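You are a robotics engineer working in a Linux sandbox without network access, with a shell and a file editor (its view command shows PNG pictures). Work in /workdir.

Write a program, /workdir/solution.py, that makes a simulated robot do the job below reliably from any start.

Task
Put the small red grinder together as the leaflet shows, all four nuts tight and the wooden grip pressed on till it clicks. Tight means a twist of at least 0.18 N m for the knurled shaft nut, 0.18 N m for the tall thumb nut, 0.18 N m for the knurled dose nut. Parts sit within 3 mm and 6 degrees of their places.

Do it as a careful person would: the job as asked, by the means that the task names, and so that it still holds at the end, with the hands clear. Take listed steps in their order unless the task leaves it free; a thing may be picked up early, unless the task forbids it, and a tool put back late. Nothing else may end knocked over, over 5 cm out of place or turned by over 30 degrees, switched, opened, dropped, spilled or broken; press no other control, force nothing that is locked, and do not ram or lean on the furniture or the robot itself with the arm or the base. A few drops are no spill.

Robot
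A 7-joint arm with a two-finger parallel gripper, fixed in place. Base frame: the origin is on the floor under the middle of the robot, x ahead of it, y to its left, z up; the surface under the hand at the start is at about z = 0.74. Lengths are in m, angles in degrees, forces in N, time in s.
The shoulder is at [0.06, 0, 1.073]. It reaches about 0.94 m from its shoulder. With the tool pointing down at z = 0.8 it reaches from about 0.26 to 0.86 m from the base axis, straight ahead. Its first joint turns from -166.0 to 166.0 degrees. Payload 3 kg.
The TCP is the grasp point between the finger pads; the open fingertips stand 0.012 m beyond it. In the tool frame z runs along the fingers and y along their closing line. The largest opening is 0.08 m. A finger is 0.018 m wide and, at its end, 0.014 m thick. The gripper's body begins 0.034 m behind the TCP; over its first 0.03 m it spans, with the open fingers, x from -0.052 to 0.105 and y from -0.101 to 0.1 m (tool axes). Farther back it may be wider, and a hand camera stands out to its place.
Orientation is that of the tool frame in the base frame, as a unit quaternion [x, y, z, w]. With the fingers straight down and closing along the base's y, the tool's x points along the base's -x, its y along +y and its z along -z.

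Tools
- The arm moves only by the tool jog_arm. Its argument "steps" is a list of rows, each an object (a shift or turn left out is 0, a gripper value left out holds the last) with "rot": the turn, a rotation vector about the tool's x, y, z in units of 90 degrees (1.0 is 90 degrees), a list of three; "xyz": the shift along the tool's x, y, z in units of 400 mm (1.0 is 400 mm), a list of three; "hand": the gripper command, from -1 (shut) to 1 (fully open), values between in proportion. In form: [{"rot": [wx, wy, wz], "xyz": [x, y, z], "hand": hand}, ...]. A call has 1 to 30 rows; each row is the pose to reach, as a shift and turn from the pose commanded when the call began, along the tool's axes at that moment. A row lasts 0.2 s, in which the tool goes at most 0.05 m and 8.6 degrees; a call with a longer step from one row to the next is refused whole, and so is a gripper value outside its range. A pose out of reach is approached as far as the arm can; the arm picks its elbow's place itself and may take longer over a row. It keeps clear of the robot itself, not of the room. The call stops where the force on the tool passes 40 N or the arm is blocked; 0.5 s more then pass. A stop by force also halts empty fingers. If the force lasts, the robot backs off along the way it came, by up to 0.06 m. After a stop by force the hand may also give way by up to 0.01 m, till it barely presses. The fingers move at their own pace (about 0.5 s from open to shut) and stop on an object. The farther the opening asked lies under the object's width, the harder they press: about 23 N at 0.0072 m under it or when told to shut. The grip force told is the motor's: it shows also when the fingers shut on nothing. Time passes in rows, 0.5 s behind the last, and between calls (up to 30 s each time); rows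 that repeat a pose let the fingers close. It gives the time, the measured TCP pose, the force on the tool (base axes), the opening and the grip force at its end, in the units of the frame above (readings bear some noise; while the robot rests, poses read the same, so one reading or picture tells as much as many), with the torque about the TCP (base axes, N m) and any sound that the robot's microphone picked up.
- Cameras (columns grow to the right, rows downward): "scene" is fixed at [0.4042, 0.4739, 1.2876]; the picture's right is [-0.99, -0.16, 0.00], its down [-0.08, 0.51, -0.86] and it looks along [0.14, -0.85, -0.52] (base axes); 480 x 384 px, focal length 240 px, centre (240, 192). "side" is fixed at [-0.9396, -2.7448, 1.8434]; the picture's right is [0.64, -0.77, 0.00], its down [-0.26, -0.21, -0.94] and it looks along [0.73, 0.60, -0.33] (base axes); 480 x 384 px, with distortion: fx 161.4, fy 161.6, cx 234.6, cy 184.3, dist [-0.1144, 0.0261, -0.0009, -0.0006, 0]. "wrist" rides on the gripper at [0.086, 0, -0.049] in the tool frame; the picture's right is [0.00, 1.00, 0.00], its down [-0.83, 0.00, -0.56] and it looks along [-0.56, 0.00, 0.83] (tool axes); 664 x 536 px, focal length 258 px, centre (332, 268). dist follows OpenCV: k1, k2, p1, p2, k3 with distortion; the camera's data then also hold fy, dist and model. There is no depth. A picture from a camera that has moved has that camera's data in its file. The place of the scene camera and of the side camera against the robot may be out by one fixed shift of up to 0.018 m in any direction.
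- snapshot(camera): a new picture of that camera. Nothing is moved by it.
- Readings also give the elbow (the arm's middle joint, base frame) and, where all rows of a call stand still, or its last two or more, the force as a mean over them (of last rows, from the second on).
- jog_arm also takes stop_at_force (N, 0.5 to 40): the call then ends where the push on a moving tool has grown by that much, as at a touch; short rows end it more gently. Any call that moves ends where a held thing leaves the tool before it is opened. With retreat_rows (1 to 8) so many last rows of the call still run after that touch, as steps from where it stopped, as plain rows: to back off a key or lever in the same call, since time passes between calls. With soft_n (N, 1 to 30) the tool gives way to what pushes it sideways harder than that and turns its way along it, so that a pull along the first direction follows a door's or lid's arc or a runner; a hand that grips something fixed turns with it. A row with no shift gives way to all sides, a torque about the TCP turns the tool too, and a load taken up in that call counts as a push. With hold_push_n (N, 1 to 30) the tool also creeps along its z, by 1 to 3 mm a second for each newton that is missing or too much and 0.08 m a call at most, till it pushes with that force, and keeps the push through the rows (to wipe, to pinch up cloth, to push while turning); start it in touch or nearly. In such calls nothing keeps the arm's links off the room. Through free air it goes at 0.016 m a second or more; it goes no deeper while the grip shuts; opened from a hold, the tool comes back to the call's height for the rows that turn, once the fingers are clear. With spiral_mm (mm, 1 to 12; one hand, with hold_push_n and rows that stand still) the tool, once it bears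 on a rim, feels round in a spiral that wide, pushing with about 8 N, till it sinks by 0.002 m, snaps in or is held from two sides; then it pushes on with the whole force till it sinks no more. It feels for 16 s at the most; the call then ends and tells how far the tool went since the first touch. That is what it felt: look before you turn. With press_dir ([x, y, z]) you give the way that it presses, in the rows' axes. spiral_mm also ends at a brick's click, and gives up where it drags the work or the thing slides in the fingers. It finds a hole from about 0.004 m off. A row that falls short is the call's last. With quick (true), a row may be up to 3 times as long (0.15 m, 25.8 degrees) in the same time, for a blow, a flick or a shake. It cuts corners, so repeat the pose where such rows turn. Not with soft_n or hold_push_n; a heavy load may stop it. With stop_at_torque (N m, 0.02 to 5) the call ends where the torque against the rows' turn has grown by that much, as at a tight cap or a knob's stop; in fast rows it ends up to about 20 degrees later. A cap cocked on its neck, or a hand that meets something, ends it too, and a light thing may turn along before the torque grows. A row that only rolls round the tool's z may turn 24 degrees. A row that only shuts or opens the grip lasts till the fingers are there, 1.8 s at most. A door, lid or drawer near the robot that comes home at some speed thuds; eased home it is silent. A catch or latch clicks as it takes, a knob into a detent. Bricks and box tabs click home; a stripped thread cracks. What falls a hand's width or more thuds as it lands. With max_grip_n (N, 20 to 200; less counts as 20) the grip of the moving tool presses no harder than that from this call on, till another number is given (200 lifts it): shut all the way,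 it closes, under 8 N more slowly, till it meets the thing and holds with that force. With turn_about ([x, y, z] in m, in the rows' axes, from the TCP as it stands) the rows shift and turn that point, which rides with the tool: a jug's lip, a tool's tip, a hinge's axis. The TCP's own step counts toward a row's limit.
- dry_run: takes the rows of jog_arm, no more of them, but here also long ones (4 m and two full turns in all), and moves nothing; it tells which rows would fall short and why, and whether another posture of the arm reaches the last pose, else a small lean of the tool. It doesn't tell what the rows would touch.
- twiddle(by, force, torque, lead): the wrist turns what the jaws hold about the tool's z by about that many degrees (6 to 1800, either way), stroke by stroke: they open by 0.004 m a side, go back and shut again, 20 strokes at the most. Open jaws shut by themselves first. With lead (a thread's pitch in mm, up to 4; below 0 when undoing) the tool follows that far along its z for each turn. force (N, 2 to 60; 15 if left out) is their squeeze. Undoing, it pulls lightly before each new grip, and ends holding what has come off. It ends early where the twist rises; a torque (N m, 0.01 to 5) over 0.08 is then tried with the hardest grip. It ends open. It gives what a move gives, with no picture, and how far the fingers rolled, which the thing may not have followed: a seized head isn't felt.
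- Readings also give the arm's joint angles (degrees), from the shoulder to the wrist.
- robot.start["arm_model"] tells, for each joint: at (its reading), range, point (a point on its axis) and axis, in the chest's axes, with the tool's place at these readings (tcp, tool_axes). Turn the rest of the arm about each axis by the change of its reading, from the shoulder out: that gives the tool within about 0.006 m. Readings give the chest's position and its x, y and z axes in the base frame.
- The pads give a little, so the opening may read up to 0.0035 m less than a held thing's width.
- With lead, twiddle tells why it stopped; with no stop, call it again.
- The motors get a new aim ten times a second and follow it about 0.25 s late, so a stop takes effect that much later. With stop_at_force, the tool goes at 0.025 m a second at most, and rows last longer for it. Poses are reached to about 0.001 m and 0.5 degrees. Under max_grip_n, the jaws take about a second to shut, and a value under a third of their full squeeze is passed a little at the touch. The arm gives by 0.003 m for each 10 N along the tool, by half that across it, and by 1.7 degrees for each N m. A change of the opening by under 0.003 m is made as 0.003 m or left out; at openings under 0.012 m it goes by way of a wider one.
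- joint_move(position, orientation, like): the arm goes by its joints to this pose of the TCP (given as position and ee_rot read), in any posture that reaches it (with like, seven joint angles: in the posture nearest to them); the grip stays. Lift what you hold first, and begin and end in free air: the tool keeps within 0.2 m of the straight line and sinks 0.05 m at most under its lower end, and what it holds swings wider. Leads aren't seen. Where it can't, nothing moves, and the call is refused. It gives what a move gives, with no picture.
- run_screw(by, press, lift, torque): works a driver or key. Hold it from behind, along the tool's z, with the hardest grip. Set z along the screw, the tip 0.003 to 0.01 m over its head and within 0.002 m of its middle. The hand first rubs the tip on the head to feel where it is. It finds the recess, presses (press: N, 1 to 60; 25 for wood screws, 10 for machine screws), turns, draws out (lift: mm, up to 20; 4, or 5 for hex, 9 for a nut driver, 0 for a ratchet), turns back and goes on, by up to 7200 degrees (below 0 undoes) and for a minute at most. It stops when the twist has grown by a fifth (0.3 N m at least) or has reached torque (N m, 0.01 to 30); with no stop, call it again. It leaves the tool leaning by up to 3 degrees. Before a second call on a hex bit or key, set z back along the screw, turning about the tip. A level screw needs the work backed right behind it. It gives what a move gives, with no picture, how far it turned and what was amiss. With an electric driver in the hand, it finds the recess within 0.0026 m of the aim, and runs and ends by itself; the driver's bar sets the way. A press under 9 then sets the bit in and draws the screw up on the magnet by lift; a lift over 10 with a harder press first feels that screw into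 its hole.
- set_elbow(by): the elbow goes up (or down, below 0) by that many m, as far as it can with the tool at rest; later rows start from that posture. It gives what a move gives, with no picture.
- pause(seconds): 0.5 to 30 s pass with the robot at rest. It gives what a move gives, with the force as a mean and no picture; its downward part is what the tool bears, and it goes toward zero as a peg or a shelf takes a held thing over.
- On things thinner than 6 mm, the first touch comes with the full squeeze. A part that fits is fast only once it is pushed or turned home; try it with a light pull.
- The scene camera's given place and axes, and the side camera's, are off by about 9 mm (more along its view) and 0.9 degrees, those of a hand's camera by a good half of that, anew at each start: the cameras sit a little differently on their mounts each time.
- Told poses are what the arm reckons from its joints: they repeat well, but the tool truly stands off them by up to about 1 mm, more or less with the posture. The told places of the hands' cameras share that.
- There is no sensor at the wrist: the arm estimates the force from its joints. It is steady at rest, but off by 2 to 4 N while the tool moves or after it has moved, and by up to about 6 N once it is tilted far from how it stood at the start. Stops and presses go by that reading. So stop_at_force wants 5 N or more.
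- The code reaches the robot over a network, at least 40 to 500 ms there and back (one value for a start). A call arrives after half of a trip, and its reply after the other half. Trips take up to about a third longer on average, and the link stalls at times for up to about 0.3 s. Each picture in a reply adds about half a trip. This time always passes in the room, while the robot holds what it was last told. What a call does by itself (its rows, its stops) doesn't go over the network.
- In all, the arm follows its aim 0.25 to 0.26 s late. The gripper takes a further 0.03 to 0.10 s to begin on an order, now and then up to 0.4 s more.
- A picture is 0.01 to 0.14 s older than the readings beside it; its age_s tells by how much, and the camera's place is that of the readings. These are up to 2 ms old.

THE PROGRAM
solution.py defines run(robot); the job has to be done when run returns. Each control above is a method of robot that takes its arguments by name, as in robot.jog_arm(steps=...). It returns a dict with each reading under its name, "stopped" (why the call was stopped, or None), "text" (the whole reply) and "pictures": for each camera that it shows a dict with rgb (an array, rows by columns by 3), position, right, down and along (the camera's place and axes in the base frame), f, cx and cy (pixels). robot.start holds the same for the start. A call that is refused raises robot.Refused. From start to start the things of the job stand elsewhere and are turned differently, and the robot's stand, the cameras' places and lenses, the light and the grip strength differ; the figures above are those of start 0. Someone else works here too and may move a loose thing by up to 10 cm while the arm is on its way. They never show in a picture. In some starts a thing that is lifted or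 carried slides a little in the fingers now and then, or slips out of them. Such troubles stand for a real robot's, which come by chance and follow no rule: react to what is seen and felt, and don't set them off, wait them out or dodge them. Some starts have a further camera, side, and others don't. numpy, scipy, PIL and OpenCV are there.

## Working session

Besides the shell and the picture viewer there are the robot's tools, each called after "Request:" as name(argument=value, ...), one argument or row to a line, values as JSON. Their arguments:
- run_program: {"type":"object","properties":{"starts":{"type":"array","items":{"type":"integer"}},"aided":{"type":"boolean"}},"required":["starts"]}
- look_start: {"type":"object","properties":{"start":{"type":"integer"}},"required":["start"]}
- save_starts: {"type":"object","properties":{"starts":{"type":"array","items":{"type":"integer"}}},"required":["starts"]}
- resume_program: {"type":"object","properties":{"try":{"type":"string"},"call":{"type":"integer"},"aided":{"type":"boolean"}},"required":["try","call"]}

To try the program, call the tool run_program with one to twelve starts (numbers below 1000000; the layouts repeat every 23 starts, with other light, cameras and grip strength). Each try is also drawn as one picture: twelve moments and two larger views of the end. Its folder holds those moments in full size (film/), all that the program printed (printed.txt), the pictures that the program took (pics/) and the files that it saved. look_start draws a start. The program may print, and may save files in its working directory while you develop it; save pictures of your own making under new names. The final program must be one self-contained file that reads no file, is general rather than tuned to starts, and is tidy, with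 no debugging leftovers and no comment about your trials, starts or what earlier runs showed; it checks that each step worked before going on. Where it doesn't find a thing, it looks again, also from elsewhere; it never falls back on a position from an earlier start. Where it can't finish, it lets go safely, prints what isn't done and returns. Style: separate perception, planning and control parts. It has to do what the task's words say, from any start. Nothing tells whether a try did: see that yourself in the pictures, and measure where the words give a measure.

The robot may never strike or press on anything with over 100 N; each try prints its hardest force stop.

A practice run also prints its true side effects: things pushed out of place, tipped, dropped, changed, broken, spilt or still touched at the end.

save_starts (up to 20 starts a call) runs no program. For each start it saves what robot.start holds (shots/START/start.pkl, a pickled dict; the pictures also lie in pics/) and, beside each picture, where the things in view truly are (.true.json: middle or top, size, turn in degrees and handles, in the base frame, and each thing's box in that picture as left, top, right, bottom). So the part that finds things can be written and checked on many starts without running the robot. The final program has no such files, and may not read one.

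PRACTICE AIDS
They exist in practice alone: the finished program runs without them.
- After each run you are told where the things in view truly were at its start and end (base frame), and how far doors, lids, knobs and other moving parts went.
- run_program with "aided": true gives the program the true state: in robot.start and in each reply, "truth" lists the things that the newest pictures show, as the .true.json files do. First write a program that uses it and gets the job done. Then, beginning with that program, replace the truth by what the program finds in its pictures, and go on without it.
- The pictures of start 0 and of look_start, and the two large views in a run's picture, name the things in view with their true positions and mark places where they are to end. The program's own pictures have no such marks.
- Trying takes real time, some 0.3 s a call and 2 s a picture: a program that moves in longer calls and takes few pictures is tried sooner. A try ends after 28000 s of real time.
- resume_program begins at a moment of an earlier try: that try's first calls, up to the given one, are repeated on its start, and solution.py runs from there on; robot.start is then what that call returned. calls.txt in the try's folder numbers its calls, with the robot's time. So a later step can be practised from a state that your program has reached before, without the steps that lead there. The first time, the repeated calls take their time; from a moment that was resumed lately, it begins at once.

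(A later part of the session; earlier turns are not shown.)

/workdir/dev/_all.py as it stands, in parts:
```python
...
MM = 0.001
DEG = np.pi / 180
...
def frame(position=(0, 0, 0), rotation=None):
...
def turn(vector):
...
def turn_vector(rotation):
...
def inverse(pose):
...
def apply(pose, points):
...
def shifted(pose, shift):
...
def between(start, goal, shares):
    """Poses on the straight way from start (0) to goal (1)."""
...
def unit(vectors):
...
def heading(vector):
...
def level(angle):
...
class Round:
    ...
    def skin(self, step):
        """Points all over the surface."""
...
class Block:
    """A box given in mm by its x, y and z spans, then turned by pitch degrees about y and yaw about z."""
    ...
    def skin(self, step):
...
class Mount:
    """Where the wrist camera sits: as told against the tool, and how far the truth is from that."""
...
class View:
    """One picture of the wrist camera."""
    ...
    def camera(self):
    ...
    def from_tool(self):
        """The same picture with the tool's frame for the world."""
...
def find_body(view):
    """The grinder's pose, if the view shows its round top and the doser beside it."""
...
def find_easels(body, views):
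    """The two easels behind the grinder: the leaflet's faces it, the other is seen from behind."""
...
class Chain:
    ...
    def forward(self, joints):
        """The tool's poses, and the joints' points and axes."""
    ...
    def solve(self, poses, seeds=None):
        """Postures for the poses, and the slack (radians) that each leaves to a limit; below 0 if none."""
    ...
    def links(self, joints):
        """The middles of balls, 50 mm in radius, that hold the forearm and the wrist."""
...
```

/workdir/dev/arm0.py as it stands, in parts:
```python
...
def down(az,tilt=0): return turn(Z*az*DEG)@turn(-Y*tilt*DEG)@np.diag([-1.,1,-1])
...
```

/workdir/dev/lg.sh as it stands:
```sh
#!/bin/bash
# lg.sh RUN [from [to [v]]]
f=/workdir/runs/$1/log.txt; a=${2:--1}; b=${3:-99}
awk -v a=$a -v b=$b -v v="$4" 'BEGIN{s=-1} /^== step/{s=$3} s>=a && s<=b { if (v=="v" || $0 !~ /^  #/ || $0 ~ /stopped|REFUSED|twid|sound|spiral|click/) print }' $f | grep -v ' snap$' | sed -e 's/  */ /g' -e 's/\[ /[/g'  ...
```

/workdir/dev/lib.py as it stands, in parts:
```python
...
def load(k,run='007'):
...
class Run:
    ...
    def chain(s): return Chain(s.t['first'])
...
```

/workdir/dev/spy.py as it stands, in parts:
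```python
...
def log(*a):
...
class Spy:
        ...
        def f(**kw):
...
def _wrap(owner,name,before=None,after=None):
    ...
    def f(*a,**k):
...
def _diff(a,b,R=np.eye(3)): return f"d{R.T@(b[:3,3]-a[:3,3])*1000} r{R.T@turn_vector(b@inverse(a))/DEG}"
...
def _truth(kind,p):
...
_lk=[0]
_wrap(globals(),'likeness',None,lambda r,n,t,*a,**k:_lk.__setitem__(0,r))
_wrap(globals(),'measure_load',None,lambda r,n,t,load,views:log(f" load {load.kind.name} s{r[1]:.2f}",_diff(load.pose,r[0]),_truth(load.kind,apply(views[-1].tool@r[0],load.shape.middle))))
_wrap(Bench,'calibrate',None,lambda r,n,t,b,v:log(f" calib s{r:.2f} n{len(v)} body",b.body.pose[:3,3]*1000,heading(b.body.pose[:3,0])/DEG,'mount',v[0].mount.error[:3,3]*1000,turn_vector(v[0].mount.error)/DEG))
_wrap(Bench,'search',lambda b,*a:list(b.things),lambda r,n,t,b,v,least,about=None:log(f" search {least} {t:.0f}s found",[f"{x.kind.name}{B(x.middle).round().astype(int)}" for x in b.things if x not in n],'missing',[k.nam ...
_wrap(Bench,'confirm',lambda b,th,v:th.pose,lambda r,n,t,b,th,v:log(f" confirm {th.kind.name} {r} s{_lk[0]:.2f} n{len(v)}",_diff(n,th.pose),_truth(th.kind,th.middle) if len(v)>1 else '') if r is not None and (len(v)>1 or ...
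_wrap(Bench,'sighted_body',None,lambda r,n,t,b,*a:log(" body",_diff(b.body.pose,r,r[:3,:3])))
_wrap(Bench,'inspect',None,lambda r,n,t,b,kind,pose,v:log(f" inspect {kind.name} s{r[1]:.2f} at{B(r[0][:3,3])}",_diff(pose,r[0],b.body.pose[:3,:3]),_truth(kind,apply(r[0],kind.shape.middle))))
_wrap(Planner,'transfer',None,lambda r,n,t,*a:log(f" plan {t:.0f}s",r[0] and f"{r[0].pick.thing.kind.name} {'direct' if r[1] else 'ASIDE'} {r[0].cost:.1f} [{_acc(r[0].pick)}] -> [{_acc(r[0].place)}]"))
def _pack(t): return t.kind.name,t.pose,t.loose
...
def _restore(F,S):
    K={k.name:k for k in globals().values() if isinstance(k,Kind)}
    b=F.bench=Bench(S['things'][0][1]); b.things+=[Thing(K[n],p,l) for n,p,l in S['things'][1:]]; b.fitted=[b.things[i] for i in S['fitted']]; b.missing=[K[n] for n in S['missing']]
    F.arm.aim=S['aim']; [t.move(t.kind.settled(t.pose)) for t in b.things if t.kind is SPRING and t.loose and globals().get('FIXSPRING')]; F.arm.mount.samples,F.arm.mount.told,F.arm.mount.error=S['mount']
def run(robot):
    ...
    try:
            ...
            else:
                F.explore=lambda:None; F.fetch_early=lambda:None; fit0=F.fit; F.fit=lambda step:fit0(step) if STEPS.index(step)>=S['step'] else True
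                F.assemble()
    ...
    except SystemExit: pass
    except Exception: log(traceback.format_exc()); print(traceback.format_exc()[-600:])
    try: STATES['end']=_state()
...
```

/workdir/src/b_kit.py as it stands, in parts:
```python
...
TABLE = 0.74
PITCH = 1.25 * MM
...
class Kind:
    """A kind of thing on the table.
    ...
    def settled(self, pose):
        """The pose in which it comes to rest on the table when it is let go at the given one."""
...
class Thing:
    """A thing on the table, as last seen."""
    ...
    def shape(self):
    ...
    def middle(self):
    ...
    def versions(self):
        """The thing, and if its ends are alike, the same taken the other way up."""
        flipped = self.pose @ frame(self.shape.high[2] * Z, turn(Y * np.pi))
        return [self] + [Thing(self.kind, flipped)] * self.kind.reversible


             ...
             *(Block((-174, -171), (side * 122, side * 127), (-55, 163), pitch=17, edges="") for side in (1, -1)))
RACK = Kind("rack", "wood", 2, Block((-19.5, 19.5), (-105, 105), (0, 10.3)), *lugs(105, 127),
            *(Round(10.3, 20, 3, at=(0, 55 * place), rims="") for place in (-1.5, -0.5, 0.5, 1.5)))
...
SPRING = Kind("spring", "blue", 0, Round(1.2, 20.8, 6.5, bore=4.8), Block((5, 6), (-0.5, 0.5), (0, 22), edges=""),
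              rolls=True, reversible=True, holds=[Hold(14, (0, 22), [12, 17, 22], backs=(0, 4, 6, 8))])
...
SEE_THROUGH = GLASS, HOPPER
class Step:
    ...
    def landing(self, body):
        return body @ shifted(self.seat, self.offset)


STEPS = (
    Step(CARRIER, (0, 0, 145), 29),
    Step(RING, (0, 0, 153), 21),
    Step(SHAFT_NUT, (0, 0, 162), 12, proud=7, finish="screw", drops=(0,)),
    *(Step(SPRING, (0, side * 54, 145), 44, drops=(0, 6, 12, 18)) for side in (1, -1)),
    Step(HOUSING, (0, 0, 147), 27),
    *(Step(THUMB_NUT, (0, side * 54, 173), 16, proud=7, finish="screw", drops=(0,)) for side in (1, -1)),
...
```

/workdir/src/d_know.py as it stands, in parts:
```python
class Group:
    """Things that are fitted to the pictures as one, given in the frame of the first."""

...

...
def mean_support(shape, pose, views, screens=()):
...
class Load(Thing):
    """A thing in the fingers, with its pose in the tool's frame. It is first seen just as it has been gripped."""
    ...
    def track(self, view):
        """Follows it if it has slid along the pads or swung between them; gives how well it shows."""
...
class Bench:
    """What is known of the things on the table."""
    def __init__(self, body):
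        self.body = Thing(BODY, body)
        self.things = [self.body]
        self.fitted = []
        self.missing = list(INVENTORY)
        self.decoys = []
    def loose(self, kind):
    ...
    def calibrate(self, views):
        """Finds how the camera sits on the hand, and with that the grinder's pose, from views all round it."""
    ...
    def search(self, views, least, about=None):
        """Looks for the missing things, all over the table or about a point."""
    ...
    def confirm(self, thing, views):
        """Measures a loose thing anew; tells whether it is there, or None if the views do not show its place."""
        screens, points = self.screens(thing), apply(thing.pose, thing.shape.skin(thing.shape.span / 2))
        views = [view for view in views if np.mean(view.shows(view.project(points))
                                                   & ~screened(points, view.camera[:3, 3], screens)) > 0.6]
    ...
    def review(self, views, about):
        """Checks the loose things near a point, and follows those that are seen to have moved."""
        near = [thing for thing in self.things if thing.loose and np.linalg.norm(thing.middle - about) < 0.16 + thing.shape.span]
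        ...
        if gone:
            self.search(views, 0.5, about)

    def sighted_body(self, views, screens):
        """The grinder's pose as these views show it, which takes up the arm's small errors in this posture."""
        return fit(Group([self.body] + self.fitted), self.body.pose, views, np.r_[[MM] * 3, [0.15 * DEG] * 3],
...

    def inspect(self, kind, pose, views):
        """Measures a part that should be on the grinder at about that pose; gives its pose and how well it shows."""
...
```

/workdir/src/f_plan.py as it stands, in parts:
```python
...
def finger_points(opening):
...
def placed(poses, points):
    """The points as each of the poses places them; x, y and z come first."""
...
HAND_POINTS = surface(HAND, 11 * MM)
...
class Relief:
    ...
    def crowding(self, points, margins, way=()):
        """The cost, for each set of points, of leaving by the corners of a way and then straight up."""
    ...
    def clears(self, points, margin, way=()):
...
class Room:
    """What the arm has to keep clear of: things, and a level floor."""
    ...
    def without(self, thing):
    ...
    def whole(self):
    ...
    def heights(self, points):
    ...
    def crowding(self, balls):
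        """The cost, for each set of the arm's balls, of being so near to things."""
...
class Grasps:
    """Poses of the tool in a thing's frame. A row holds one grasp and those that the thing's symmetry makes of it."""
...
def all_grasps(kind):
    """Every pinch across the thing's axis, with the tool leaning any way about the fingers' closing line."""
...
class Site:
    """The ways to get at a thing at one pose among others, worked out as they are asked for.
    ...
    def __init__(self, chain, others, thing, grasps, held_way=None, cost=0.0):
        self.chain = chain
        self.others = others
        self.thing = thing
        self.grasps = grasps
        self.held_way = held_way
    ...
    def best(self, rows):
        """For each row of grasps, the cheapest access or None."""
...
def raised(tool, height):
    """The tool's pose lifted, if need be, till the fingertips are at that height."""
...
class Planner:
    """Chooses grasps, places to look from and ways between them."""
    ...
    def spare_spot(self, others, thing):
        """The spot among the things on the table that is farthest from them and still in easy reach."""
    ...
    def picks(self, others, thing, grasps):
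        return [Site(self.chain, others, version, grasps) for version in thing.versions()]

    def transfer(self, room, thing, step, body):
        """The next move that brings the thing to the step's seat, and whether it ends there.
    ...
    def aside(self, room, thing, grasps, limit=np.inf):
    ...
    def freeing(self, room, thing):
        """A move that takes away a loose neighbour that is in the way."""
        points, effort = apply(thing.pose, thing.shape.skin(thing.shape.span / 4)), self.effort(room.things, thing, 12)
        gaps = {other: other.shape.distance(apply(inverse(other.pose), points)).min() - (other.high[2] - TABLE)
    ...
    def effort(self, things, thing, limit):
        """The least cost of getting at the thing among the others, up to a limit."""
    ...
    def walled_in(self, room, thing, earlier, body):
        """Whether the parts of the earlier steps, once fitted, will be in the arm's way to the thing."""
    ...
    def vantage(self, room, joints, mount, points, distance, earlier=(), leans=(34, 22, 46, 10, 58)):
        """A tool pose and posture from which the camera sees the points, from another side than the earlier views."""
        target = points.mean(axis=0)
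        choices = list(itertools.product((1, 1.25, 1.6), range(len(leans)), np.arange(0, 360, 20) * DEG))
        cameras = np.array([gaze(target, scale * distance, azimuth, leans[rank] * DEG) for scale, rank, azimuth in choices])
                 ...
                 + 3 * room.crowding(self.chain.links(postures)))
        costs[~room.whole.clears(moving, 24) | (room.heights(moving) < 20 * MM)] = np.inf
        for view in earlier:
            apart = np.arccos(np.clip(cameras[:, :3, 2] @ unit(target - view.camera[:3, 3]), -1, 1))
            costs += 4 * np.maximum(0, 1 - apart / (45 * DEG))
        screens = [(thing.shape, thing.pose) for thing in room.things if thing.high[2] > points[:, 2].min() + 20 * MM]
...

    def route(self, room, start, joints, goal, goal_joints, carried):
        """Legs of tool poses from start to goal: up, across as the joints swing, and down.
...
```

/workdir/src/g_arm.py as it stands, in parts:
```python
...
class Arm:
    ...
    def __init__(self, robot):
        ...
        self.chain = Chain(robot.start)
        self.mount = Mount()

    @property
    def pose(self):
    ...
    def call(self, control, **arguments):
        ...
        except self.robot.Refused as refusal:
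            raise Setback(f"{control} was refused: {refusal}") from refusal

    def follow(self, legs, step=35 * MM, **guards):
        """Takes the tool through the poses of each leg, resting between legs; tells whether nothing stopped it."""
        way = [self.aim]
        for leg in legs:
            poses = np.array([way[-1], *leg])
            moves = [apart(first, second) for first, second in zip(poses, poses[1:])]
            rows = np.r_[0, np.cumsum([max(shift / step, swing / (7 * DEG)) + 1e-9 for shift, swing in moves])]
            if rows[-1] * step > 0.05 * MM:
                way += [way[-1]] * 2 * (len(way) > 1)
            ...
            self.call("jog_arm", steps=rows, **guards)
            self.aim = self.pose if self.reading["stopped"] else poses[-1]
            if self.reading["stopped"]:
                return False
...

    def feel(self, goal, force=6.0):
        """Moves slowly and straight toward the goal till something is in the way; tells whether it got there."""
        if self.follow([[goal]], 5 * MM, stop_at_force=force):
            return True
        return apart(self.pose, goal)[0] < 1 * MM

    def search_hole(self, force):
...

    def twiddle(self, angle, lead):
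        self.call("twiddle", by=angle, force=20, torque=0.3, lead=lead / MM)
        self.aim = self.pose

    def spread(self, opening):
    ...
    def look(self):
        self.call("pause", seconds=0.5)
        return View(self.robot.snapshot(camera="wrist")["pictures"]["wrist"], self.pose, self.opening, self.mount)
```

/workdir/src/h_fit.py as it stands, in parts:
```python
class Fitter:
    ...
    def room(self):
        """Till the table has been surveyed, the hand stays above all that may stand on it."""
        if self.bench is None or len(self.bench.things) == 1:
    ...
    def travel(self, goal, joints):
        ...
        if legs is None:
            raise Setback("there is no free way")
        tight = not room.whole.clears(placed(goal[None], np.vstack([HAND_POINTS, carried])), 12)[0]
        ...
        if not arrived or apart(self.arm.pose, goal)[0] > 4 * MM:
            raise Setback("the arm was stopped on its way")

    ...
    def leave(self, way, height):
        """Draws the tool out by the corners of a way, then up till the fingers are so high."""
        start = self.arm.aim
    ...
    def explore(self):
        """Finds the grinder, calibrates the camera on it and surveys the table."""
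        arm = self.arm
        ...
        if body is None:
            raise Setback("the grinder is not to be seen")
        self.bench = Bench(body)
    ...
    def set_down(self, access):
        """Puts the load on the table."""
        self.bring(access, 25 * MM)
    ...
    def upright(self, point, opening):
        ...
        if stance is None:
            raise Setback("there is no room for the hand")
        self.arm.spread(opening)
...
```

```bash
cd /workdir && python3 - <<'E'
def edit(p,*pairs):
    s=open(p).read()
    for a,b in zip(pairs[::2],pairs[1::2]):
        assert a in s,(p,a)
        s=s.replace(a,b)
    open(p,'w').write(s)
edit('src/b_kit.py','''        """The thing, and if its ends are alike, the same taken the other way up."""
        flipped = self.pose @ frame(self.shape.high[2] * Z, turn(Y * np.pi))
        return [self] + [Thing(self.kind, flipped)] * self.kind.reversible
''','''        """A copy of the thing, and if its ends are alike, one taken the other way up."""
        flipped = self.pose @ frame(self.shape.high[2] * Z, turn(Y * np.pi))
        return [Thing(self.kind, pose) for pose in [self.pose] + [flipped] * self.kind.reversible]

    def points(self):
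        return apply(self.pose, self.shape.skin(self.shape.span / 2))
''','''RACK = Kind(''','''NEXT_TABLE = Kind("things on the next table", "wood", 1, Block((-300, 300), (-790, -680), (0, 100)))
RACK = Kind(''')
edit('src/g_arm.py','''        self.mount = Mount()
''','''        self.mount = Mount()
        self.sounds = []
''','''            raise Setback(f"{control} was refused: {refusal}") from refusal
''','''            raise Setback(f"{control} was refused: {refusal}") from refusal
        self.sounds += [self.reading["heard"]] if self.reading.get("heard") else []

    def reckon(self, aim):
        """Keeps track of the commanded pose, which the readings give only with some play."""
        if self.reading["stopped"] or self.said("commanded pose is now the measured"):
            self.aim = self.pose
        else:
            self.aim = between(aim, self.pose, [0.5 * (apart(aim, self.pose)[0] < 8 * MM)])[0]
''','''            self.aim = self.pose if self.reading["stopped"] else poses[-1]
''','''            self.reckon(poses[-1])
''','''    def feel(self, goal, force=6.0):
        """Moves slowly and straight toward the goal till something is in the way; tells whether it got there."""
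        if self.follow([[goal]], 5 * MM, stop_at_force=force):
            return True
        return apart(self.pose, goal)[0] < 1 * MM
''','''    def feel(self, goal, force=6.0, step=4 * MM):
        """Moves slowly and straight toward the goal till something is in the way; tells whether it got there.

        The force is only estimated, so a touch counts once it has been felt twice.
        """
        left = apart(self.pose, goal)[0]
        while not self.follow([[goal]], step, stop_at_force=force):
            before, left = left, apart(self.pose, goal)[0]
            if not 3 * MM < left < before - 2.5 * MM:
                break
        return apart(self.pose, goal)[0] < 2 * MM
''','''        self.call("pause", seconds=0.5)
''','''        self.call("pause", seconds=0.5)
        self.reckon(self.aim)
''','''    def twiddle(self, angle, lead):
        self.call("twiddle", by=angle, force=20, torque=0.3, lead=lead / MM)
        self.aim = self.pose
''','''    def twiddle(self, angle):
        """Turns a nut along its thread; tells whether it came to be tight."""
        self.call("twiddle", by=angle, force=20, torque=0.3, lead=np.sign(angle) * PITCH / MM)
        self.aim = self.pose
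        return self.said("torque asked for")
''')
s=open('src/f_plan.py').read()
a=s.index('    def route(self')
s=s[:a]+'''    def climb(self, tool, joints, height):
        """How the tool gets up to a height: the pose to which it can rise straight, and the postures from there on."""
        rise = max(0.0, height - tool[2, 3])
        straight = np.array([shifted(tool, share * rise * Z) for share in np.linspace(0, 1, 2 + int(rise / 0.025))])
        postures, slack = self.chain.solve(straight, joints)
        top = np.argmin(np.r_[slack[1:] > min(slack[0] - DEG, 6 * DEG), False] & np.r_[slack[1:] >= 0, False])
        if top == len(straight) - 1:
            return straight[top], [postures[top]]
        easier = unit(tool[:3, 3] * [1, 1, 0]) * np.sign(0.55 - np.linalg.norm(tool[:2, 3]))
        further, slack = self.chain.solve(np.array([shifted(straight[-1], shift * easier) for shift in (0.03, 0.06, 0.1, 0.16)]),
                                          postures[top])
        return straight[top], [postures[top], *further[slack > 6 * DEG][:1]]

    def route(self, room, start, joints, goal, goal_joints, carried):
        """Legs of tool poses from start to goal: up, across as the joints swing, and down.

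        carried are the points of the fingers and of what they hold, in the tool's frame. On the way
        across they stay above all that is loose, since it may have been moved.
        """
        moving = np.vstack([HAND_POINTS, carried])
        lowest = max(room.floor, TABLE + 0.1) + 15 * MM
        for height in np.arange(min(start[2, 3], goal[2, 3]), TABLE + 0.6, 0.02):
            (first, rising), (last, sinking) = self.climb(start, joints, height), self.climb(goal, goal_joints, height)
            corners = rising + sinking[::-1]
            postures = np.vstack([np.linspace(one, other, 2 + int(np.abs(other - one).max() / (1.5 * DEG)))
                                  for one, other in zip(corners, corners[1:])])
            arc = self.chain.forward(postures)[0]
            points = placed(arc, moving)
            free = (points[2].min(axis=1) > lowest) & room.whole.clears(points, 16) & (room.crowding(self.chain.links(postures)) < 1.5)
            for corner, ends in ((first, rising), (last, sinking)):
                if len(ends) > 1:
                    free |= (np.linalg.norm(arc[:, :3, 3] - corner[:3, 3], axis=1) < 0.17) & room.whole.clears(points, 4)
            if free.all():
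                return [first[None], np.vstack([arc[1:-1], last[None]]), goal[None]]
        return None
'''
open('src/f_plan.py','w').write(s)
edit('src/f_plan.py','''        self.chain = chain

    def seats(''','''        self.chain = chain
        self.shunned = []

    def seats(''','''        return [Site(self.chain, others, version, grasps) for version in thing.versions()]
''','''        """The sites at which the thing can be picked up. Grasps like those that have failed there cost more."""
        sites = [Site(self.chain, others, version, grasps) for version in thing.versions()]
        for site, tool in itertools.product(sites, self.shunned):
            if np.linalg.norm(tool[:3, 3] - thing.middle) < thing.shape.span + 10 * MM:
                site.costs += 3 * np.exp(-((site.tools - tool)[..., :3, :3] ** 2).sum(axis=(2, 3)) / 0.4)
        return sites

    def placing(self, sites):
        """The best access at any of the sites, for a thing that is already held."""
        return min(filter(None, (site.best([0])[0] for site in sites)), key=lambda access: access.cost, default=None)
''','''        points, effort = apply(thing.pose, thing.shape.skin(thing.shape.span / 4)), self''','''        points, effort = thing.points(), self''',
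'''        costs[~room.whole.clears(moving, 24) | (room.heights(moving) < 20 * MM)] = np.inf
        for view in earlier:
            apart = np.arccos(np.clip(cameras[:, :3, 2] @ unit(target - view.camera[:3, 3]), -1, 1))
            costs += 4 * np.maximum(0, 1 - apart / (45 * DEG))''','''        costs[~room.whole.clears(moving, 24) | (moving[2].min(axis=1) < max(room.floor, TABLE + 0.1) + 20 * MM)] = np.inf
        for view in earlier:
            angle = np.arccos(np.clip(cameras[:, :3, 2] @ unit(target - view.camera[:3, 3]), -1, 1))
            costs += 4 * np.maximum(0, 1 - angle / (55 * DEG))''','(1, 1.25, 1.6), range','(1, 1.2, 1.45, 1.8), range')
edit('src/d_know.py','''        self.things = [self.body]
''','''        self.things = [self.body]
        self.surveyed = False
''','''        screens, points = self.screens(thing), apply(thing.pose, thing.shape.skin(thing.shape.span / 2))
''','''        screens, points = self.screens(thing), thing.points()
''','''        """Checks the loose things near a point, and follows those that are seen to have moved."""''','''        """Checks the loose things near a point and follows those that have moved; tells whether none has."""''',
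'''            self.search(views, 0.5, about)

''','''            self.search(views, 0.5, about)
        return not gone

''')
s=open('src/d_know.py').read()
a=s.index('    def inspect(')
s=s[:a]+'''    def inspect(self, part, views, rise):
        """Measures a part that should be on the grinder, or up to so far above; tells whether it shows there."""
        kind = part.kind
        seen = self.sighted_body(views, [(part.shape, part.pose)]) @ inverse(self.body.pose)
        screens = [(thing.shape, seen @ thing.pose) for thing in [self.body] + self.fitted
                   if thing.kind not in SEE_THROUGH and thing is not part]
        spread = np.r_[1.5 * MM, 1.5 * MM, 1.5 * MM, 2 * DEG, 2 * DEG, 4 * DEG * bool(kind.folds)]
        found = []
        for lift in np.arange(0, rise + 5 * MM, 5 * MM):
            pose = fit(part.shape, shifted(seen @ part.pose, lift * Z), views, spread, (6, 5, 4, 3, 2, 1.5), screens)
            found.append((mean_support(part.shape, pose, views, screens), pose))
            if found[-1][0] > 0.5:
                break
        score, pose = max(found, key=lambda entry: entry[0])
        part.move(inverse(seen) @ pose)
        return score > 0.33
'''
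open('src/d_know.py','w').write(s)
E
cat > src/h_hand.py <<'E'


class Worker:
    """Moves about the table, looks at things, picks them up and puts them down."""

    def __init__(self, robot):
        self.arm = Arm(robot)
        self.planner = Planner(self.arm.chain)
        self.bench = None
        self.load = None
        self.grasp = None
        self.last_seen = None

    @property
    def room(self):
        """Till the table has been surveyed, the hand stays above all that may stand on it."""
        if self.bench and self.bench.surveyed:
            return Room(self.bench.things)
        return Room(self.bench.things if self.bench else [], TABLE + 0.27)

    # Moving

    def travel(self, goal, joints):
        """Goes to a pose by a free way. Near things it rises and sinks by feel."""
        arm, room, carried = self.arm, self.room, finger_points(round(self.arm.opening, 3))
        if self.load:
            carried = np.vstack([carried, apply(self.load.pose, self.load.shape.skin(6 * MM))])
        legs = self.planner.route(room, arm.aim, arm.joints, goal, joints, carried)
        if legs is None:
            raise Setback("there is no free way")
        ends = placed(np.array([arm.aim, goal]), np.vstack([HAND_POINTS, carried]))
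        hemmed_in, tight = ~room.whole.clears(ends, 10) | [False, ends[2, 1].min() < TABLE + 0.1]
        arrived = ((not hemmed_in or arm.feel(legs[0][0], 12, 5 * MM)) and arm.follow(legs[:2] if tight else legs)
                   and (not tight or arm.feel(goal, 8, 5 * MM)))
        self.check_load()
        if not arrived or apart(arm.pose, goal)[0] > 6 * MM:
            raise Setback("the arm was stopped on its way")

    def check_load(self):
        if self.load and abs(self.arm.opening - self.load.opening) > min(5 * MM, self.load.opening / 2):
            raise Setback(f"the {self.load.kind.name} has slipped")

    def leave(self, way, height):
        """Draws the tool out by the corners of a way, then up till the fingers are so high."""
        start = self.arm.aim
        for corner in way:
            self.arm.feel(shifted(start, corner), 12)
        self.arm.feel(raised(self.arm.aim, height), 12)

    # Looking

    def views(self, points, distance, count=1, earlier=(), **wishes):
        """Pictures of the points from so many sides."""
        views = []
        for _ in range(count):
            stance = self.planner.vantage(self.room, self.arm.joints, self.arm.mount, points, distance,
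                                          [*earlier, *views], **wishes)
            if stance:
                self.travel(*stance)
                views.append(self.arm.look())
        return views

    def explore(self):
        """Finds the grinder, calibrates the camera on it and surveys the table."""
        arm = self.arm
        body = find_body(View(arm.robot.start["pictures"]["wrist"], arm.pose, arm.opening, arm.mount))
        ahead = heading(arm.pose[:3, 3])
        for reach, azimuth in itertools.product((0.62, 0.5, 0.75), ahead + np.radians([0, 40, -40, -80, 80])):
            if body is None:
                for view in self.views(np.array([reach * level(azimuth) + (TABLE + 0.1) * Z]), 0.4):
                    body = find_body(view)
        if body is None:
            raise Setback("the grinder is not to be seen")
        bench = self.bench = Bench(body)
        views = self.views(apply(body, np.array([[45, 0, 190]]) * MM), 0.2, 5)
        bench.calibrate(views)
        views += self.survey()
        bench.things += find_easels(bench.body.pose, views) + [Thing(NEXT_TABLE, bench.body.pose)]
        bench.search(views, 0.5)
        bench.search(views, 0.3)
        bench.surveyed = True
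        self.seek()

    def survey(self, distance=0.38, earlier=(), leans=(22, 34, 10, 46)):
        patch = np.array(list(itertools.product((-60, 0, 60), (-80, 0, 80), [5])))
        places = ([(180, y, 0) for y in range(-450, 451, 225)] + [(-50, y, 0) for y in (420, 180)]
                  + [(-150, 0, 0)] + [(-50, y, 0) for y in (-180, -420)])
        return [view for place in places for view in
                self.views(apply(self.bench.body.pose, (patch + place) * MM), distance, 1, earlier, leans=leans)]

    def seek(self, about=None):
        """Looks for whatever is missing: near a point, then all over the table, then once more from other sides."""
        bench = self.bench
        if bench.missing and about is not None:
            patch = about * [1, 1, 0] + np.array([0.08 * level(angle) + (TABLE + 0.01) * Z for angle in range(6)])
            bench.search(self.views(patch, 0.3, 3), 0.5, about)
        for distance, leans in ((0.3, (22, 34, 10, 46)), (0.3, (46, 34, 58, 22))):
            if bench.missing:
                views = self.survey(distance, leans=leans)
                bench.search(views, 0.5)
                bench.search(views, 0.3)

    def examine(self, points, distance, count):
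        """Has a close look at a place on the table, and at the loose things around it."""
        views = self.views(points, distance, count)
        if not self.bench.review(views, points.mean(axis=0)):
            self.seek(points.mean(axis=0))
            raise Setback("something is not where it was")
        return views

    # Handling

    def pick(self, access, views):
        """Grips a thing that the views show and lifts it a little."""
        arm, planned = self.arm, access.thing
        thing = min(self.bench.loose(planned.kind), key=lambda other: np.linalg.norm(other.middle - planned.middle))
        name, back, clear = thing.kind.name, (0, *access.open_way)[-1], thing.high[2] + 25 * MM
        arm.spread(access.opening)
        self.travel(raised(shifted(planned.pose @ access.grasp, back), clear), access.joints)
        view = arm.look()
        there = self.bench.confirm(thing, [view]) is not False and self.bench.confirm(thing, views + [view])
        pose = min((version.pose for version in thing.versions()), key=lambda pose: apart(pose, planned.pose)[1])
        if not there or np.greater(apart(pose, planned.pose), (3 * MM, 8 * DEG)).any():
            raise Setback(f"the {name} is not where it was")
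        tool = pose @ access.grasp
        arm.follow([[raised(shifted(tool, back), clear - 8 * MM)]])
        try:
            if not all(arm.feel(shifted(tool, corner), step=3 * MM) for corner in (*access.open_way, 0)):
                raise Setback(f"something is in the way to the {name}")
            arm.spread(0)
            if not max(access.width - 4.5 * MM, 0.7 * MM) < arm.opening < access.width + 2.5 * MM:
                raise Setback(f"the fingers did not close well on the {name}")
            view = arm.look()
            miss = apply(inverse(tool), view.tool[:3, 3]) * [1, 0, 1]
            self.load, self.grasp = Load(thing.kind, frame(-miss) @ inverse(access.grasp), view), access.grasp
        except Setback:
            self.planner.shunned.append(tool)
            arm.spread(access.opening)
            self.leave(access.open_way, clear)
            raise
        self.bench.things.remove(thing)
        start = arm.aim
        for corner in (*access.held_way, (0, *access.held_way)[-1] + 25 * MM * Z):
            arm.feel(shifted(start, corner), 12)
            self.check_load()

    def replan(self, sites):
        """The best access for the load as it now sits in the fingers; sites gives the places for some grasps."""
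        self.grasp = inverse(self.load.pose)
        access = self.planner.placing(sites(Grasps(self.load.kind, [(self.grasp, self.load.opening + MM, 0.0)])))
        if access is None:
            raise Setback(f"the {self.load.kind.name} cannot be placed as it is held")
        return access

    def bring(self, access, height, sites):
        """Carries the load till its foot is at that height over its place, and looks how it sits in the fingers.

        Gives the access, chosen anew if the load has slid, the tool's pose at the place, and the view.
        """
        for _ in range(5):
            place = access.thing.pose @ access.grasp @ inverse(self.grasp)
            hover = shifted(place, (0, *access.held_way)[-1])
            self.travel(shifted(hover, max(12 * MM, height - hover[2, 3]) * Z) @ inverse(self.load.pose), access.joints)
            view = self.arm.look()
            if self.load.track(view) < 0.4:
                raise Setback(f"the {self.load.kind.name} has shifted in the fingers")
            if np.less(apart(self.load.pose, inverse(self.grasp)), (2.5 * MM, 3 * DEG)).all():
                return access, place @ inverse(self.load.pose), view
            access = self.replan(sites)
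        raise Setback(f"the {self.load.kind.name} keeps sliding in the fingers")

    def release(self, access, thing):
        self.arm.spread(access.opening)
        self.load = None
        self.bench.things.append(thing)
        self.leave(access.open_way, thing.high[2] + 20 * MM)

    def spare_places(self, grasps):
        return self.planner.spare_places(self.room, Thing(self.load.kind, self.arm.pose @ self.load.pose), grasps)

    def set_down(self, access):
        """Puts the load on the table."""
        access, tool, _ = self.bring(access, access.thing.pose[2, 3] + 25 * MM, self.spare_places)
        self.arm.feel(shifted(tool, -2 * MM * Z), 5, 2 * MM)
        self.check_load()
        self.release(access, Thing(self.load.kind, self.load.kind.settled(access.thing.pose), loose=True))

    def shift(self, move):
        """Moves a loose thing to a spare place, once that is seen to be still free."""
        self.examine(move.place.thing.points(), 0.28, 1)
        thing = move.pick.thing
        self.pick(move.pick, self.examine(thing.points(), 0.17 + thing.shape.span, 2))
        self.set_down(move.place)

    def recover(self):
        """After a setback: frees the hand, and finds again what it held."""
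        if self.load and self.arm.opening > 0.7 * MM:
            try:
                self.load.opening = self.arm.opening
                self.set_down(self.replan(self.spare_places))
            except Setback as setback:
                print(setback)
                self.put_down_blindly()
        if self.load:
            self.bench.missing.append(self.load.kind)
            self.load = None
            self.seek(self.arm.pose[:3, 3])

    def put_down_blindly(self):
        """Lowers whatever is in the fingers onto a spare spot till it touches, and lets go."""
        arm = self.arm
        if self.load and arm.opening > 0.7 * MM:
            spot = self.planner.spare_spot(self.room, Thing(self.load.kind, arm.pose @ self.load.pose))
            tool = self.upright(spot + 15 * MM * Z, arm.opening, 2 * self.load.shape.span)
            arm.feel(tool, 5, 2 * MM)
            arm.spread(arm.opening + 14 * MM)
            self.leave((), TABLE + 0.12)

    def upright(self, point, opening, above):
        """Goes so far above a point with the tool pointing down; gives the tool's pose at the point."""
        tools = np.array([frame(point, turn(Z * yaw * DEG) @ np.diag([-1.0, 1, -1])) for yaw in range(0, 360, 15)])
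        stance = self.planner.stance(self.room, tools, opening)
        if stance is None:
            raise Setback("there is no room for the hand")
        self.travel(shifted(stance[0], above * Z), stance[1])
        return stance[0]
E
cat > src/i_job.py <<'E'


class Fitter(Worker):
    """Does the job: fits the parts one by one, and checks each."""

    def insert(self, step, access):
        """Lowers the load onto its seat and lets go; gives the part."""
        arm, bench, body = self.arm, self.bench, self.bench.body.pose
        entry = (body @ step.seat)[2, 3] + step.entry
        for _ in range(3):
            access, tool, view = self.bring(access, entry + 12 * MM,
                                            lambda grasps: self.planner.seats(self.room, step, body, grasps))
            tool = bench.sighted_body([view], [(self.load.shape, view.tool @ self.load.pose)]) @ inverse(body) @ tool
            depth, dropped = entry - access.thing.pose[2, 3], access.thing.pose[2, 3] > step.landing(body)[2, 3] + MM
            corners = [shifted(tool, corner) for corner in access.held_way[::-1]]
            arm.follow([[shifted((corners + [tool])[0], (depth + 4 * MM) * Z)]])
            goal = shifted(tool, (0 if dropped else -1.5 * MM) * Z)
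            for pose in corners + [goal]:
                arm.feel(pose, step=2 * MM)
            self.check_load()
            if arm.pose[2, 3] - tool[2, 3] > 2.5 * MM and not corners:
                arm.search_hole(8)
                self.check_load()
                arm.feel(frame(np.r_[arm.aim[:2, 3], goal[2, 3]], goal[:3, :3]), step=2 * MM)
            if arm.pose[2, 3] - tool[2, 3] < max(2.5 * MM, depth - 12 * MM) and np.linalg.norm((arm.pose - tool)[:2, 3]) < 6 * MM:
                part = Thing(step.kind, step.landing(body))
                self.release(access, part)
                return part
            for pose in corners[::-1]:
                arm.feel(pose, 12)
        self.planner.shunned.append(tool)
        raise Setback(f"the {step.kind.name} does not go in")

    def sits(self, part, step, pose):
        """Looks whether the part is at that pose on the grinder. If it is not, it counts as loose or lost."""
        bench = self.bench
        part.move(pose)
        views = []
        for count in (2, 1):
            views += self.views(part.points(), 0.13 + part.shape.span, count, views, leans=(46, 34, 58, 22))
            part.move(pose)
            shows = bench.inspect(part, views, step.entry)
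            if shows and step.takes(part.pose, pose):
                part.move(pose)
                return True
        part.loose = True
        if not shows:
            bench.things.remove(part)
            bench.missing.append(part.kind)
            self.seek(pose[:3, 3])
        return False

    def screw(self, step, nut):
        """Runs a nut down its thread; tells whether it came to be tight."""
        arm, opening = self.arm, 2 * nut.shape.high[0] + 12 * MM
        arm.spread(opening)
        tool = self.upright(nut.pose[:3, 3] + (nut.shape.high[2] + 3.5 * MM) * Z, opening, 25 * MM)
        tight, lowest = False, tool[2, 3] - (nut.pose[2, 3] - (self.bench.body.pose @ step.seat)[2, 3]) - 2 * MM
        if arm.feel(tool):
            for _ in range(5):
                if not tight and arm.pose[2, 3] > lowest:
                    tight = arm.twiddle(1800)
        self.leave((), nut.high[2] + 20 * MM)
        return tight

    def press(self, step, part):
        """Presses a part home with the shut fingers; tells whether it has clicked."""
        arm, top = self.arm, (self.bench.body.pose @ step.seat)[2, 3] + part.shape.high[2]
        arm.spread(0)
        tool = self.upright(np.r_[part.pose[:2, 3], top + 26 * MM], 0, 15 * MM)
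        arm.feel(shifted(tool, -15 * MM * Z), step=2 * MM)
        goal = shifted(tool, -25 * MM * Z)
        arm.follow([[goal]], apart(arm.aim, goal)[0] / 29, stop_at_force=30)
        self.leave((), part.high[2] + 20 * MM)
        return bool(arm.sounds)

    def push(self, step, part):
        """Pushes the tray to the end of its rails with the shut fingers; tells whether it got there."""
        arm, body = self.arm, self.bench.body.pose
        end = apply(body @ step.seat, [part.shape.high[0], 0, 10 * MM])
        turns = [body[:3, :3] @ turn(Y * lean * DEG) @ np.diag([-flip, flip, -1.0]) for lean in (20, 30) for flip in (1, -1)]
        tools = np.array([frame(end, rotation) @ frame((-9 * MM * np.sign(rotation[2, 0]), 0, -12 * MM)) for rotation in turns])
        stance = self.planner.stance(self.room.without(part), tools, 0)
        if stance is None:
            raise Setback("there is no room for the hand")
        start = shifted(stance[0], (step.offset[0] + 15 * MM) * body[:3, 0])
        arm.spread(0)
        self.travel(shifted(start, 30 * MM * Z), stance[1])
        if arm.feel(start):
            arm.feel(shifted(stance[0], -8 * MM * body[:3, 0]), 8, 2 * MM)
        home = apart(arm.pose, stance[0])[0] < 6 * MM
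        self.leave([20 * MM * body[:3, 0]], part.high[2] + 30 * MM)
        return home

    def attempt(self, step):
        """One go at a step, or at making it possible; tells whether the step is done."""
        bench, body = self.bench, self.bench.body.pose
        if not bench.loose(step.kind):
            self.seek()
        if not bench.loose(step.kind):
            raise Setback(f"the {step.kind.name} is not to be seen")
        thing = min(bench.loose(step.kind), key=lambda thing: self.planner.effort(bench.things, thing, 12))
        views = self.examine(thing.points(), 0.17 + thing.shape.span, 2)
        move, direct = self.planner.transfer(self.room, thing, step, body)
        if move is None:
            raise Setback(f"the hand cannot get at the {step.kind.name}")
        if not direct:
            self.shift(move)
            return False
        self.pick(move.pick, views)
        self.arm.sounds.clear()
        part = self.insert(step, move.place)
        if not self.sits(part, step, step.landing(body)):
            raise Setback(f"the {step.kind.name} does not sit right")
        if step.finish:
            done = any(getattr(self, step.finish)(step, part) for _ in range(3))
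            if not (self.sits(part, step, body @ step.seat) and done):
                part.loose = True
                raise Setback(f"the {step.kind.name} is not home")
        bench.fitted.append(part)
        return True

    def persist(self, task, tries):
        """Repeats a task till it tells that it is done, recovering from each setback."""
        for _ in range(tries):
            try:
                self.recover()
                if task():
                    return True
            except Setback as setback:
                print(setback)
        return False

    def fit(self, step):
        return self.persist(lambda: self.attempt(step), 12)

    def fetch_early(self):
        """Puts aside a part that could not be reached later, over the parts before it; tells whether none is left."""
        for index, step in enumerate(STEPS):
            for thing in self.bench.loose(step.kind):
                if self.planner.walled_in(self.room, thing, STEPS[:index], self.bench.body.pose):
                    move = self.planner.aside(self.room, thing, all_grasps(thing.kind))
                    if move:
                        self.shift(move)
                        return False
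        return True

    def assemble(self):
        self.explore()
        self.persist(self.fetch_early, 6)
        for step in STEPS:
            if not self.fit(step):
                print("not done:", step.kind.name)
                break
        self.persist(lambda: True, 3)


def run(robot):
    Fitter(robot).assemble()
E
rm src/h_fit.py
python3 - <<'E'
def edit(p,*pairs):
    s=open(p).read()
    for a,b in zip(pairs[::2],pairs[1::2]):
        assert a in s,(p,a)
        s=s.replace(a,b)
    open(p,'w').write(s)
edit('/workdir/src/b_kit.py','''        return body @ shifted(self.seat, self.offset)
''','''        return body @ shifted(self.seat, self.offset)

    def takes(self, pose, wanted):
        """Whether a pose is near enough to the wanted one. Till it is finished, a part may stand off more."""
        off = inverse(wanted) @ pose
        slack = 1 + bool(self.finish and abs(wanted[2, 3] - TABLE - self.seat[2, 3]) > MM)
        angle = np.linalg.norm(turn_vector(off) * [1, 1, bool(self.kind.folds)])
        return np.linalg.norm(apply(off, self.kind.shape.middle) - self.kind.shape.middle) < 2.8 * MM * slack and angle < 5 * DEG * slack
''')
p='/workdir/dev/spy.py'; s=open(p).read()
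a=s.index("_wrap(globals(),'measure_load'"); b=s.index("_wrap(Bench,'calibrate'")
s=s[:a]+'''_ms=[0]
_wrap(globals(),'mean_support',None,lambda r,n,t,*a,**k:_ms.append(r))
def _mid(L,v): return apply(v.tool@L.pose,L.shape.middle[2]*Z)
_wrap(Load,'__init__',None,lambda r,n,t,L,kind,pose,v:log(f" grip {kind.name} s{mean_support(L.shape,L.pose,[v.from_tool()]):.2f} n{len(L.imprint.edges[0])} o{v.opening*1000:.1f}",_diff(pose,L.pose),_truth(kind,_mid(L,v))))
_wrap(Load,'track',lambda L,v:L.pose,lambda r,n,t,L,v:log(f" track s{r:.2f}",'SLID '+_diff(n,L.pose) if n is not L.pose else '',_truth(L.kind,_mid(L,v))))
def _trav(r,n,t,f,goal,joints):
    q=f.arm.joints; c=f.room.crowding(f.arm.chain.links(np.array([q,joints])))
    if c[0]>c[1]+1 or abs(q-joints).max()>45*DEG: log(' posture',np.degrees(q).round().astype(int),'planned',np.degrees(joints).round().astype(int),'crowding',c)
_wrap(Worker,'travel',None,_trav)
'''+s[b:]
a=s.index("_wrap(Bench,'inspect'"); b=s.index("_wrap(Planner,'transfer'")
s=s[:a]+'''_wrap(Bench,'inspect',lambda b,p,*a:(p.pose,len(_ms)),lambda r,n,t,b,p,v,rise:log(f" inspect {p.kind.name} s{max(_ms[n[1]:]):.2f}",_diff(n[0],p.pose,b.body.pose[:3,:3]),_truth(p.kind,apply(p.pose,p.shape.middle[2]*Z))))
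'''+s[b:]
s=s.replace("_truth(th.kind,th.middle) if len(v)>1 else '') if r is not None and (len(v)>1 or not r or _lk[0]<.45 or apart(n,th.pose)[0]>2*MM) else None)","_truth(th.kind,apply(th.pose,th.shape.middle[2]*Z))) if r is not None and (len(v)>2 or not r or _lk[0]<.45 or apart(n,th.pose)[0]>3*MM) else None)")
s=s.replace("""log(" body",_diff(b.body.pose,r,r[:3,:3])))""","""log(" body",_diff(b.body.pose,r,r[:3,:3])) if apart(b.body.pose,r)[0]>1.2*MM else None)""")
s=s.replace("b=F.bench=Bench(S['things'][0][1]);","b=F.bench=Bench(S['things'][0][1]); b.surveyed=True;")
s=s.replace("F.fetch_early=lambda:None","F.fetch_early=lambda:True")
s=s.replace(" [t.move(t.kind.settled(t.pose)) for t in b.things if t.kind is SPRING and t.loose and globals().get('FIXSPRING')];","")
s=s.replace("except Exception: log(traceback.format_exc()); print(traceback.format_exc()[-600:])","except Exception: log(traceback.format_exc()); print('CRASH',traceback.format_exc()[-200:])")
s+='''
_print=print
def print(*a):
    if a and str(a[0]).startswith(('CRASH','not done')): _print(*a); log(*a)
'''
open(p,'w').write(s)
E
python3 dev/build.py spy resume=010_start11:16
```

```text
resume call 554
2236 lines
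```

Request:
resume_program(
  try="010_start11",
  call=554,
  aided=true,
)

```text
start 11: the program ran to its end; ended at 2454 s after 713 calls; force stops 1, the hardest at 40 N; side effects: none; picture: runs/011_start11/film.png
truly, at the start (base frame, m): burr carrier middle [0.188, 0.731, 0.747], turned 160.0 degrees; burr ring middle [0.109, 0.655, 0.744], turned 96.0 degrees; coil spring middle [0.204, 0.374, 0.751], turned 118.0 degrees; coil spring middle [0.205, 0.662, 0.751], turned 59.0 degrees; burr housing middle [0.026, 0.784, 0.765], turned 48.0 degrees; amber hopper middle [0.375, 0.665, 0.789], turned 134.0 degrees; finger guard middle [0.269, 0.802, 0.778], turned 93.0 degrees; large hopper lid middle [0.627, 0.387, 0.755], turned -26.0 degrees; doser star middle [0.288, 0.227, 0.75], turned -98.0 degrees; dose plate middle [0.577, 0.218, 0.747], turned 43.0 degrees; doser sweeper middle [0.57, 0.126, 0.746], turned -136.0 degrees; doser glass middle [0.77, 0.168, 0.779], turned 54.0 degrees; small doser lid middle [0.611, 0.043, 0.755], turned -109.0 degrees; grounds tray middle [0.447, 0.27, 0.748], turned -49.0 degrees; knurled shaft nut middle [-0.02, 0.537, 0.747], turned 17.0 degrees; tall thumb nut middle [0.252, 0.529, 0.753], turned -119.0 degrees
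truly, at the end (base frame, m): burr housing middle [0.428, 0.456, 0.912], turned -45.0 degrees; amber hopper middle [0.428, 0.457, 0.973], turned 120.0 degrees; finger guard middle [0.427, 0.458, 0.975], turned 88.0 degrees; large hopper lid middle [0.627, 0.387, 0.755], turned -26.0 degrees; doser glass middle [0.348, 0.376, 0.879], turned -44.0 degrees; small doser lid middle [0.35, 0.378, 0.927], turned -65.0 degrees; grounds tray middle [0.447, 0.27, 0.748], turned -49.0 degrees; tall thumb nut middle [0.39, 0.494, 0.932], turned -6.0 degrees; leaflet middle [0.574, 0.772, 0.873], turned 135.0 degrees
not done: finger guard
```

```bash
cd /workdir; W=200 dev/lg.sh 011_start11 16 17 | head -30;  W=160 dev/lg.sh 011_start11 18 18 v | sed -e 's/ q\[[^]]*\]//g' | head -70
```

```text
== step 16 finger guard (call 555)
 plan 0s finger guard direct 0.5 [c0.2 lean14 w14 o27 at[-132.3 -357.6 36.9] q[74 68 2 53 4 45 -18]] -> [c0.3 lean15 w14 o27 at[0. -0. 242.5] q[49 5 1 125 14 38 -45]]
 confirm finger guard True s0.91 n3 d[0.1 -0.4 0.3] r[-0.3 -0. 0.] TRUTH off[0.2 0.8 1.2] tilt0 yaw138
 grip finger guard s0.58 n160 o13.9 d[-0.5 -0.1 -0.6] r[0.2 -0. -0.] TRUTH off[0.3 1.2 0.6] tilt0 yaw138
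 track s0.82 TRUTH off[0.3 0.7 0.1] tilt0 yaw132
 inspect finger guard s0.55 d[-0.1 -0.8 -6.2] r[0.1 -0.5 0.] TRUTH off[-0.2 -1.1 -1.3] tilt0 yaw133
 inspect finger guard s0.47 d[-0.5 -1. -6.4] r[-0.2 -0.1 -0.] TRUTH off[-0.1 -1.1 -1.1] tilt0 yaw133
 SETBACK the finger guard does not sit right
 confirm finger guard False s0.00 n2 d[0. 0. 0.] r[0. 0. 0.] TRUTH off[-0.1 -1.1 -1.1] tilt0 yaw133
 search 0.5 0s found [] missing ['finger guard']
 posture [17 50 57 63 -40 85 -154] planned [49 38 0 64 0 78 -171] crowding [0. 0.]
 posture [-20 41 56 111 -12 52 -101] planned [27 25 4 110 26 56 -125] crowding [0. 0.]
 search 0.5 0s found [] missing ['finger guard']
 posture [53 36 53 99 -37 73 -21] planned [98 24 -1 101 -9 63 -39] crowding [0. 0.]
 posture [14 -1 66 137 -12 50 -52] planned [80 -1 0 136 -13 51 -51] crowding [0. 0.]
 posture [7 -22 47 152 13 55 -37] planned [53 -15 1 152 -6 54 -22] crowding [0. 0.]
 posture [29 37 44 94 -42 64 -72] planned [67 28 -3 96 -13 55 -87] crowding [0. 0.]
 search 0.5 0s found [] missing ['finger guard']
 search 0.3 0s found [] missing ['finger guard']
 posture [32 46 60 102 -33 57 -76] planned [81 27 3 104 14 52 -105] crowding [0. 0.]
 posture [5 40 68 115 -32 60 -110] planned [66 17 1 117 11 54 -139] crowding [0. 0.]
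 posture [-3 -27 58 151 20 56 -42] planned [53 -15 1 152 -6 54 -22] crowding [0. 0.]
 search 0.5 0s found [] missing ['finger guard']
 search 0.3 0s found [] missing ['finger guard']
 SETBACK something is not where it was
 search 0.5 1s found [] missing ['finger guard']
 search 0.3 0s found [] missing ['finger guard']
 search 0.5 0s found [] missing ['finger guard']
 search 0.3 0s found [] missing ['finger guard']
 SETBACK the finger guard is not to be seen
```

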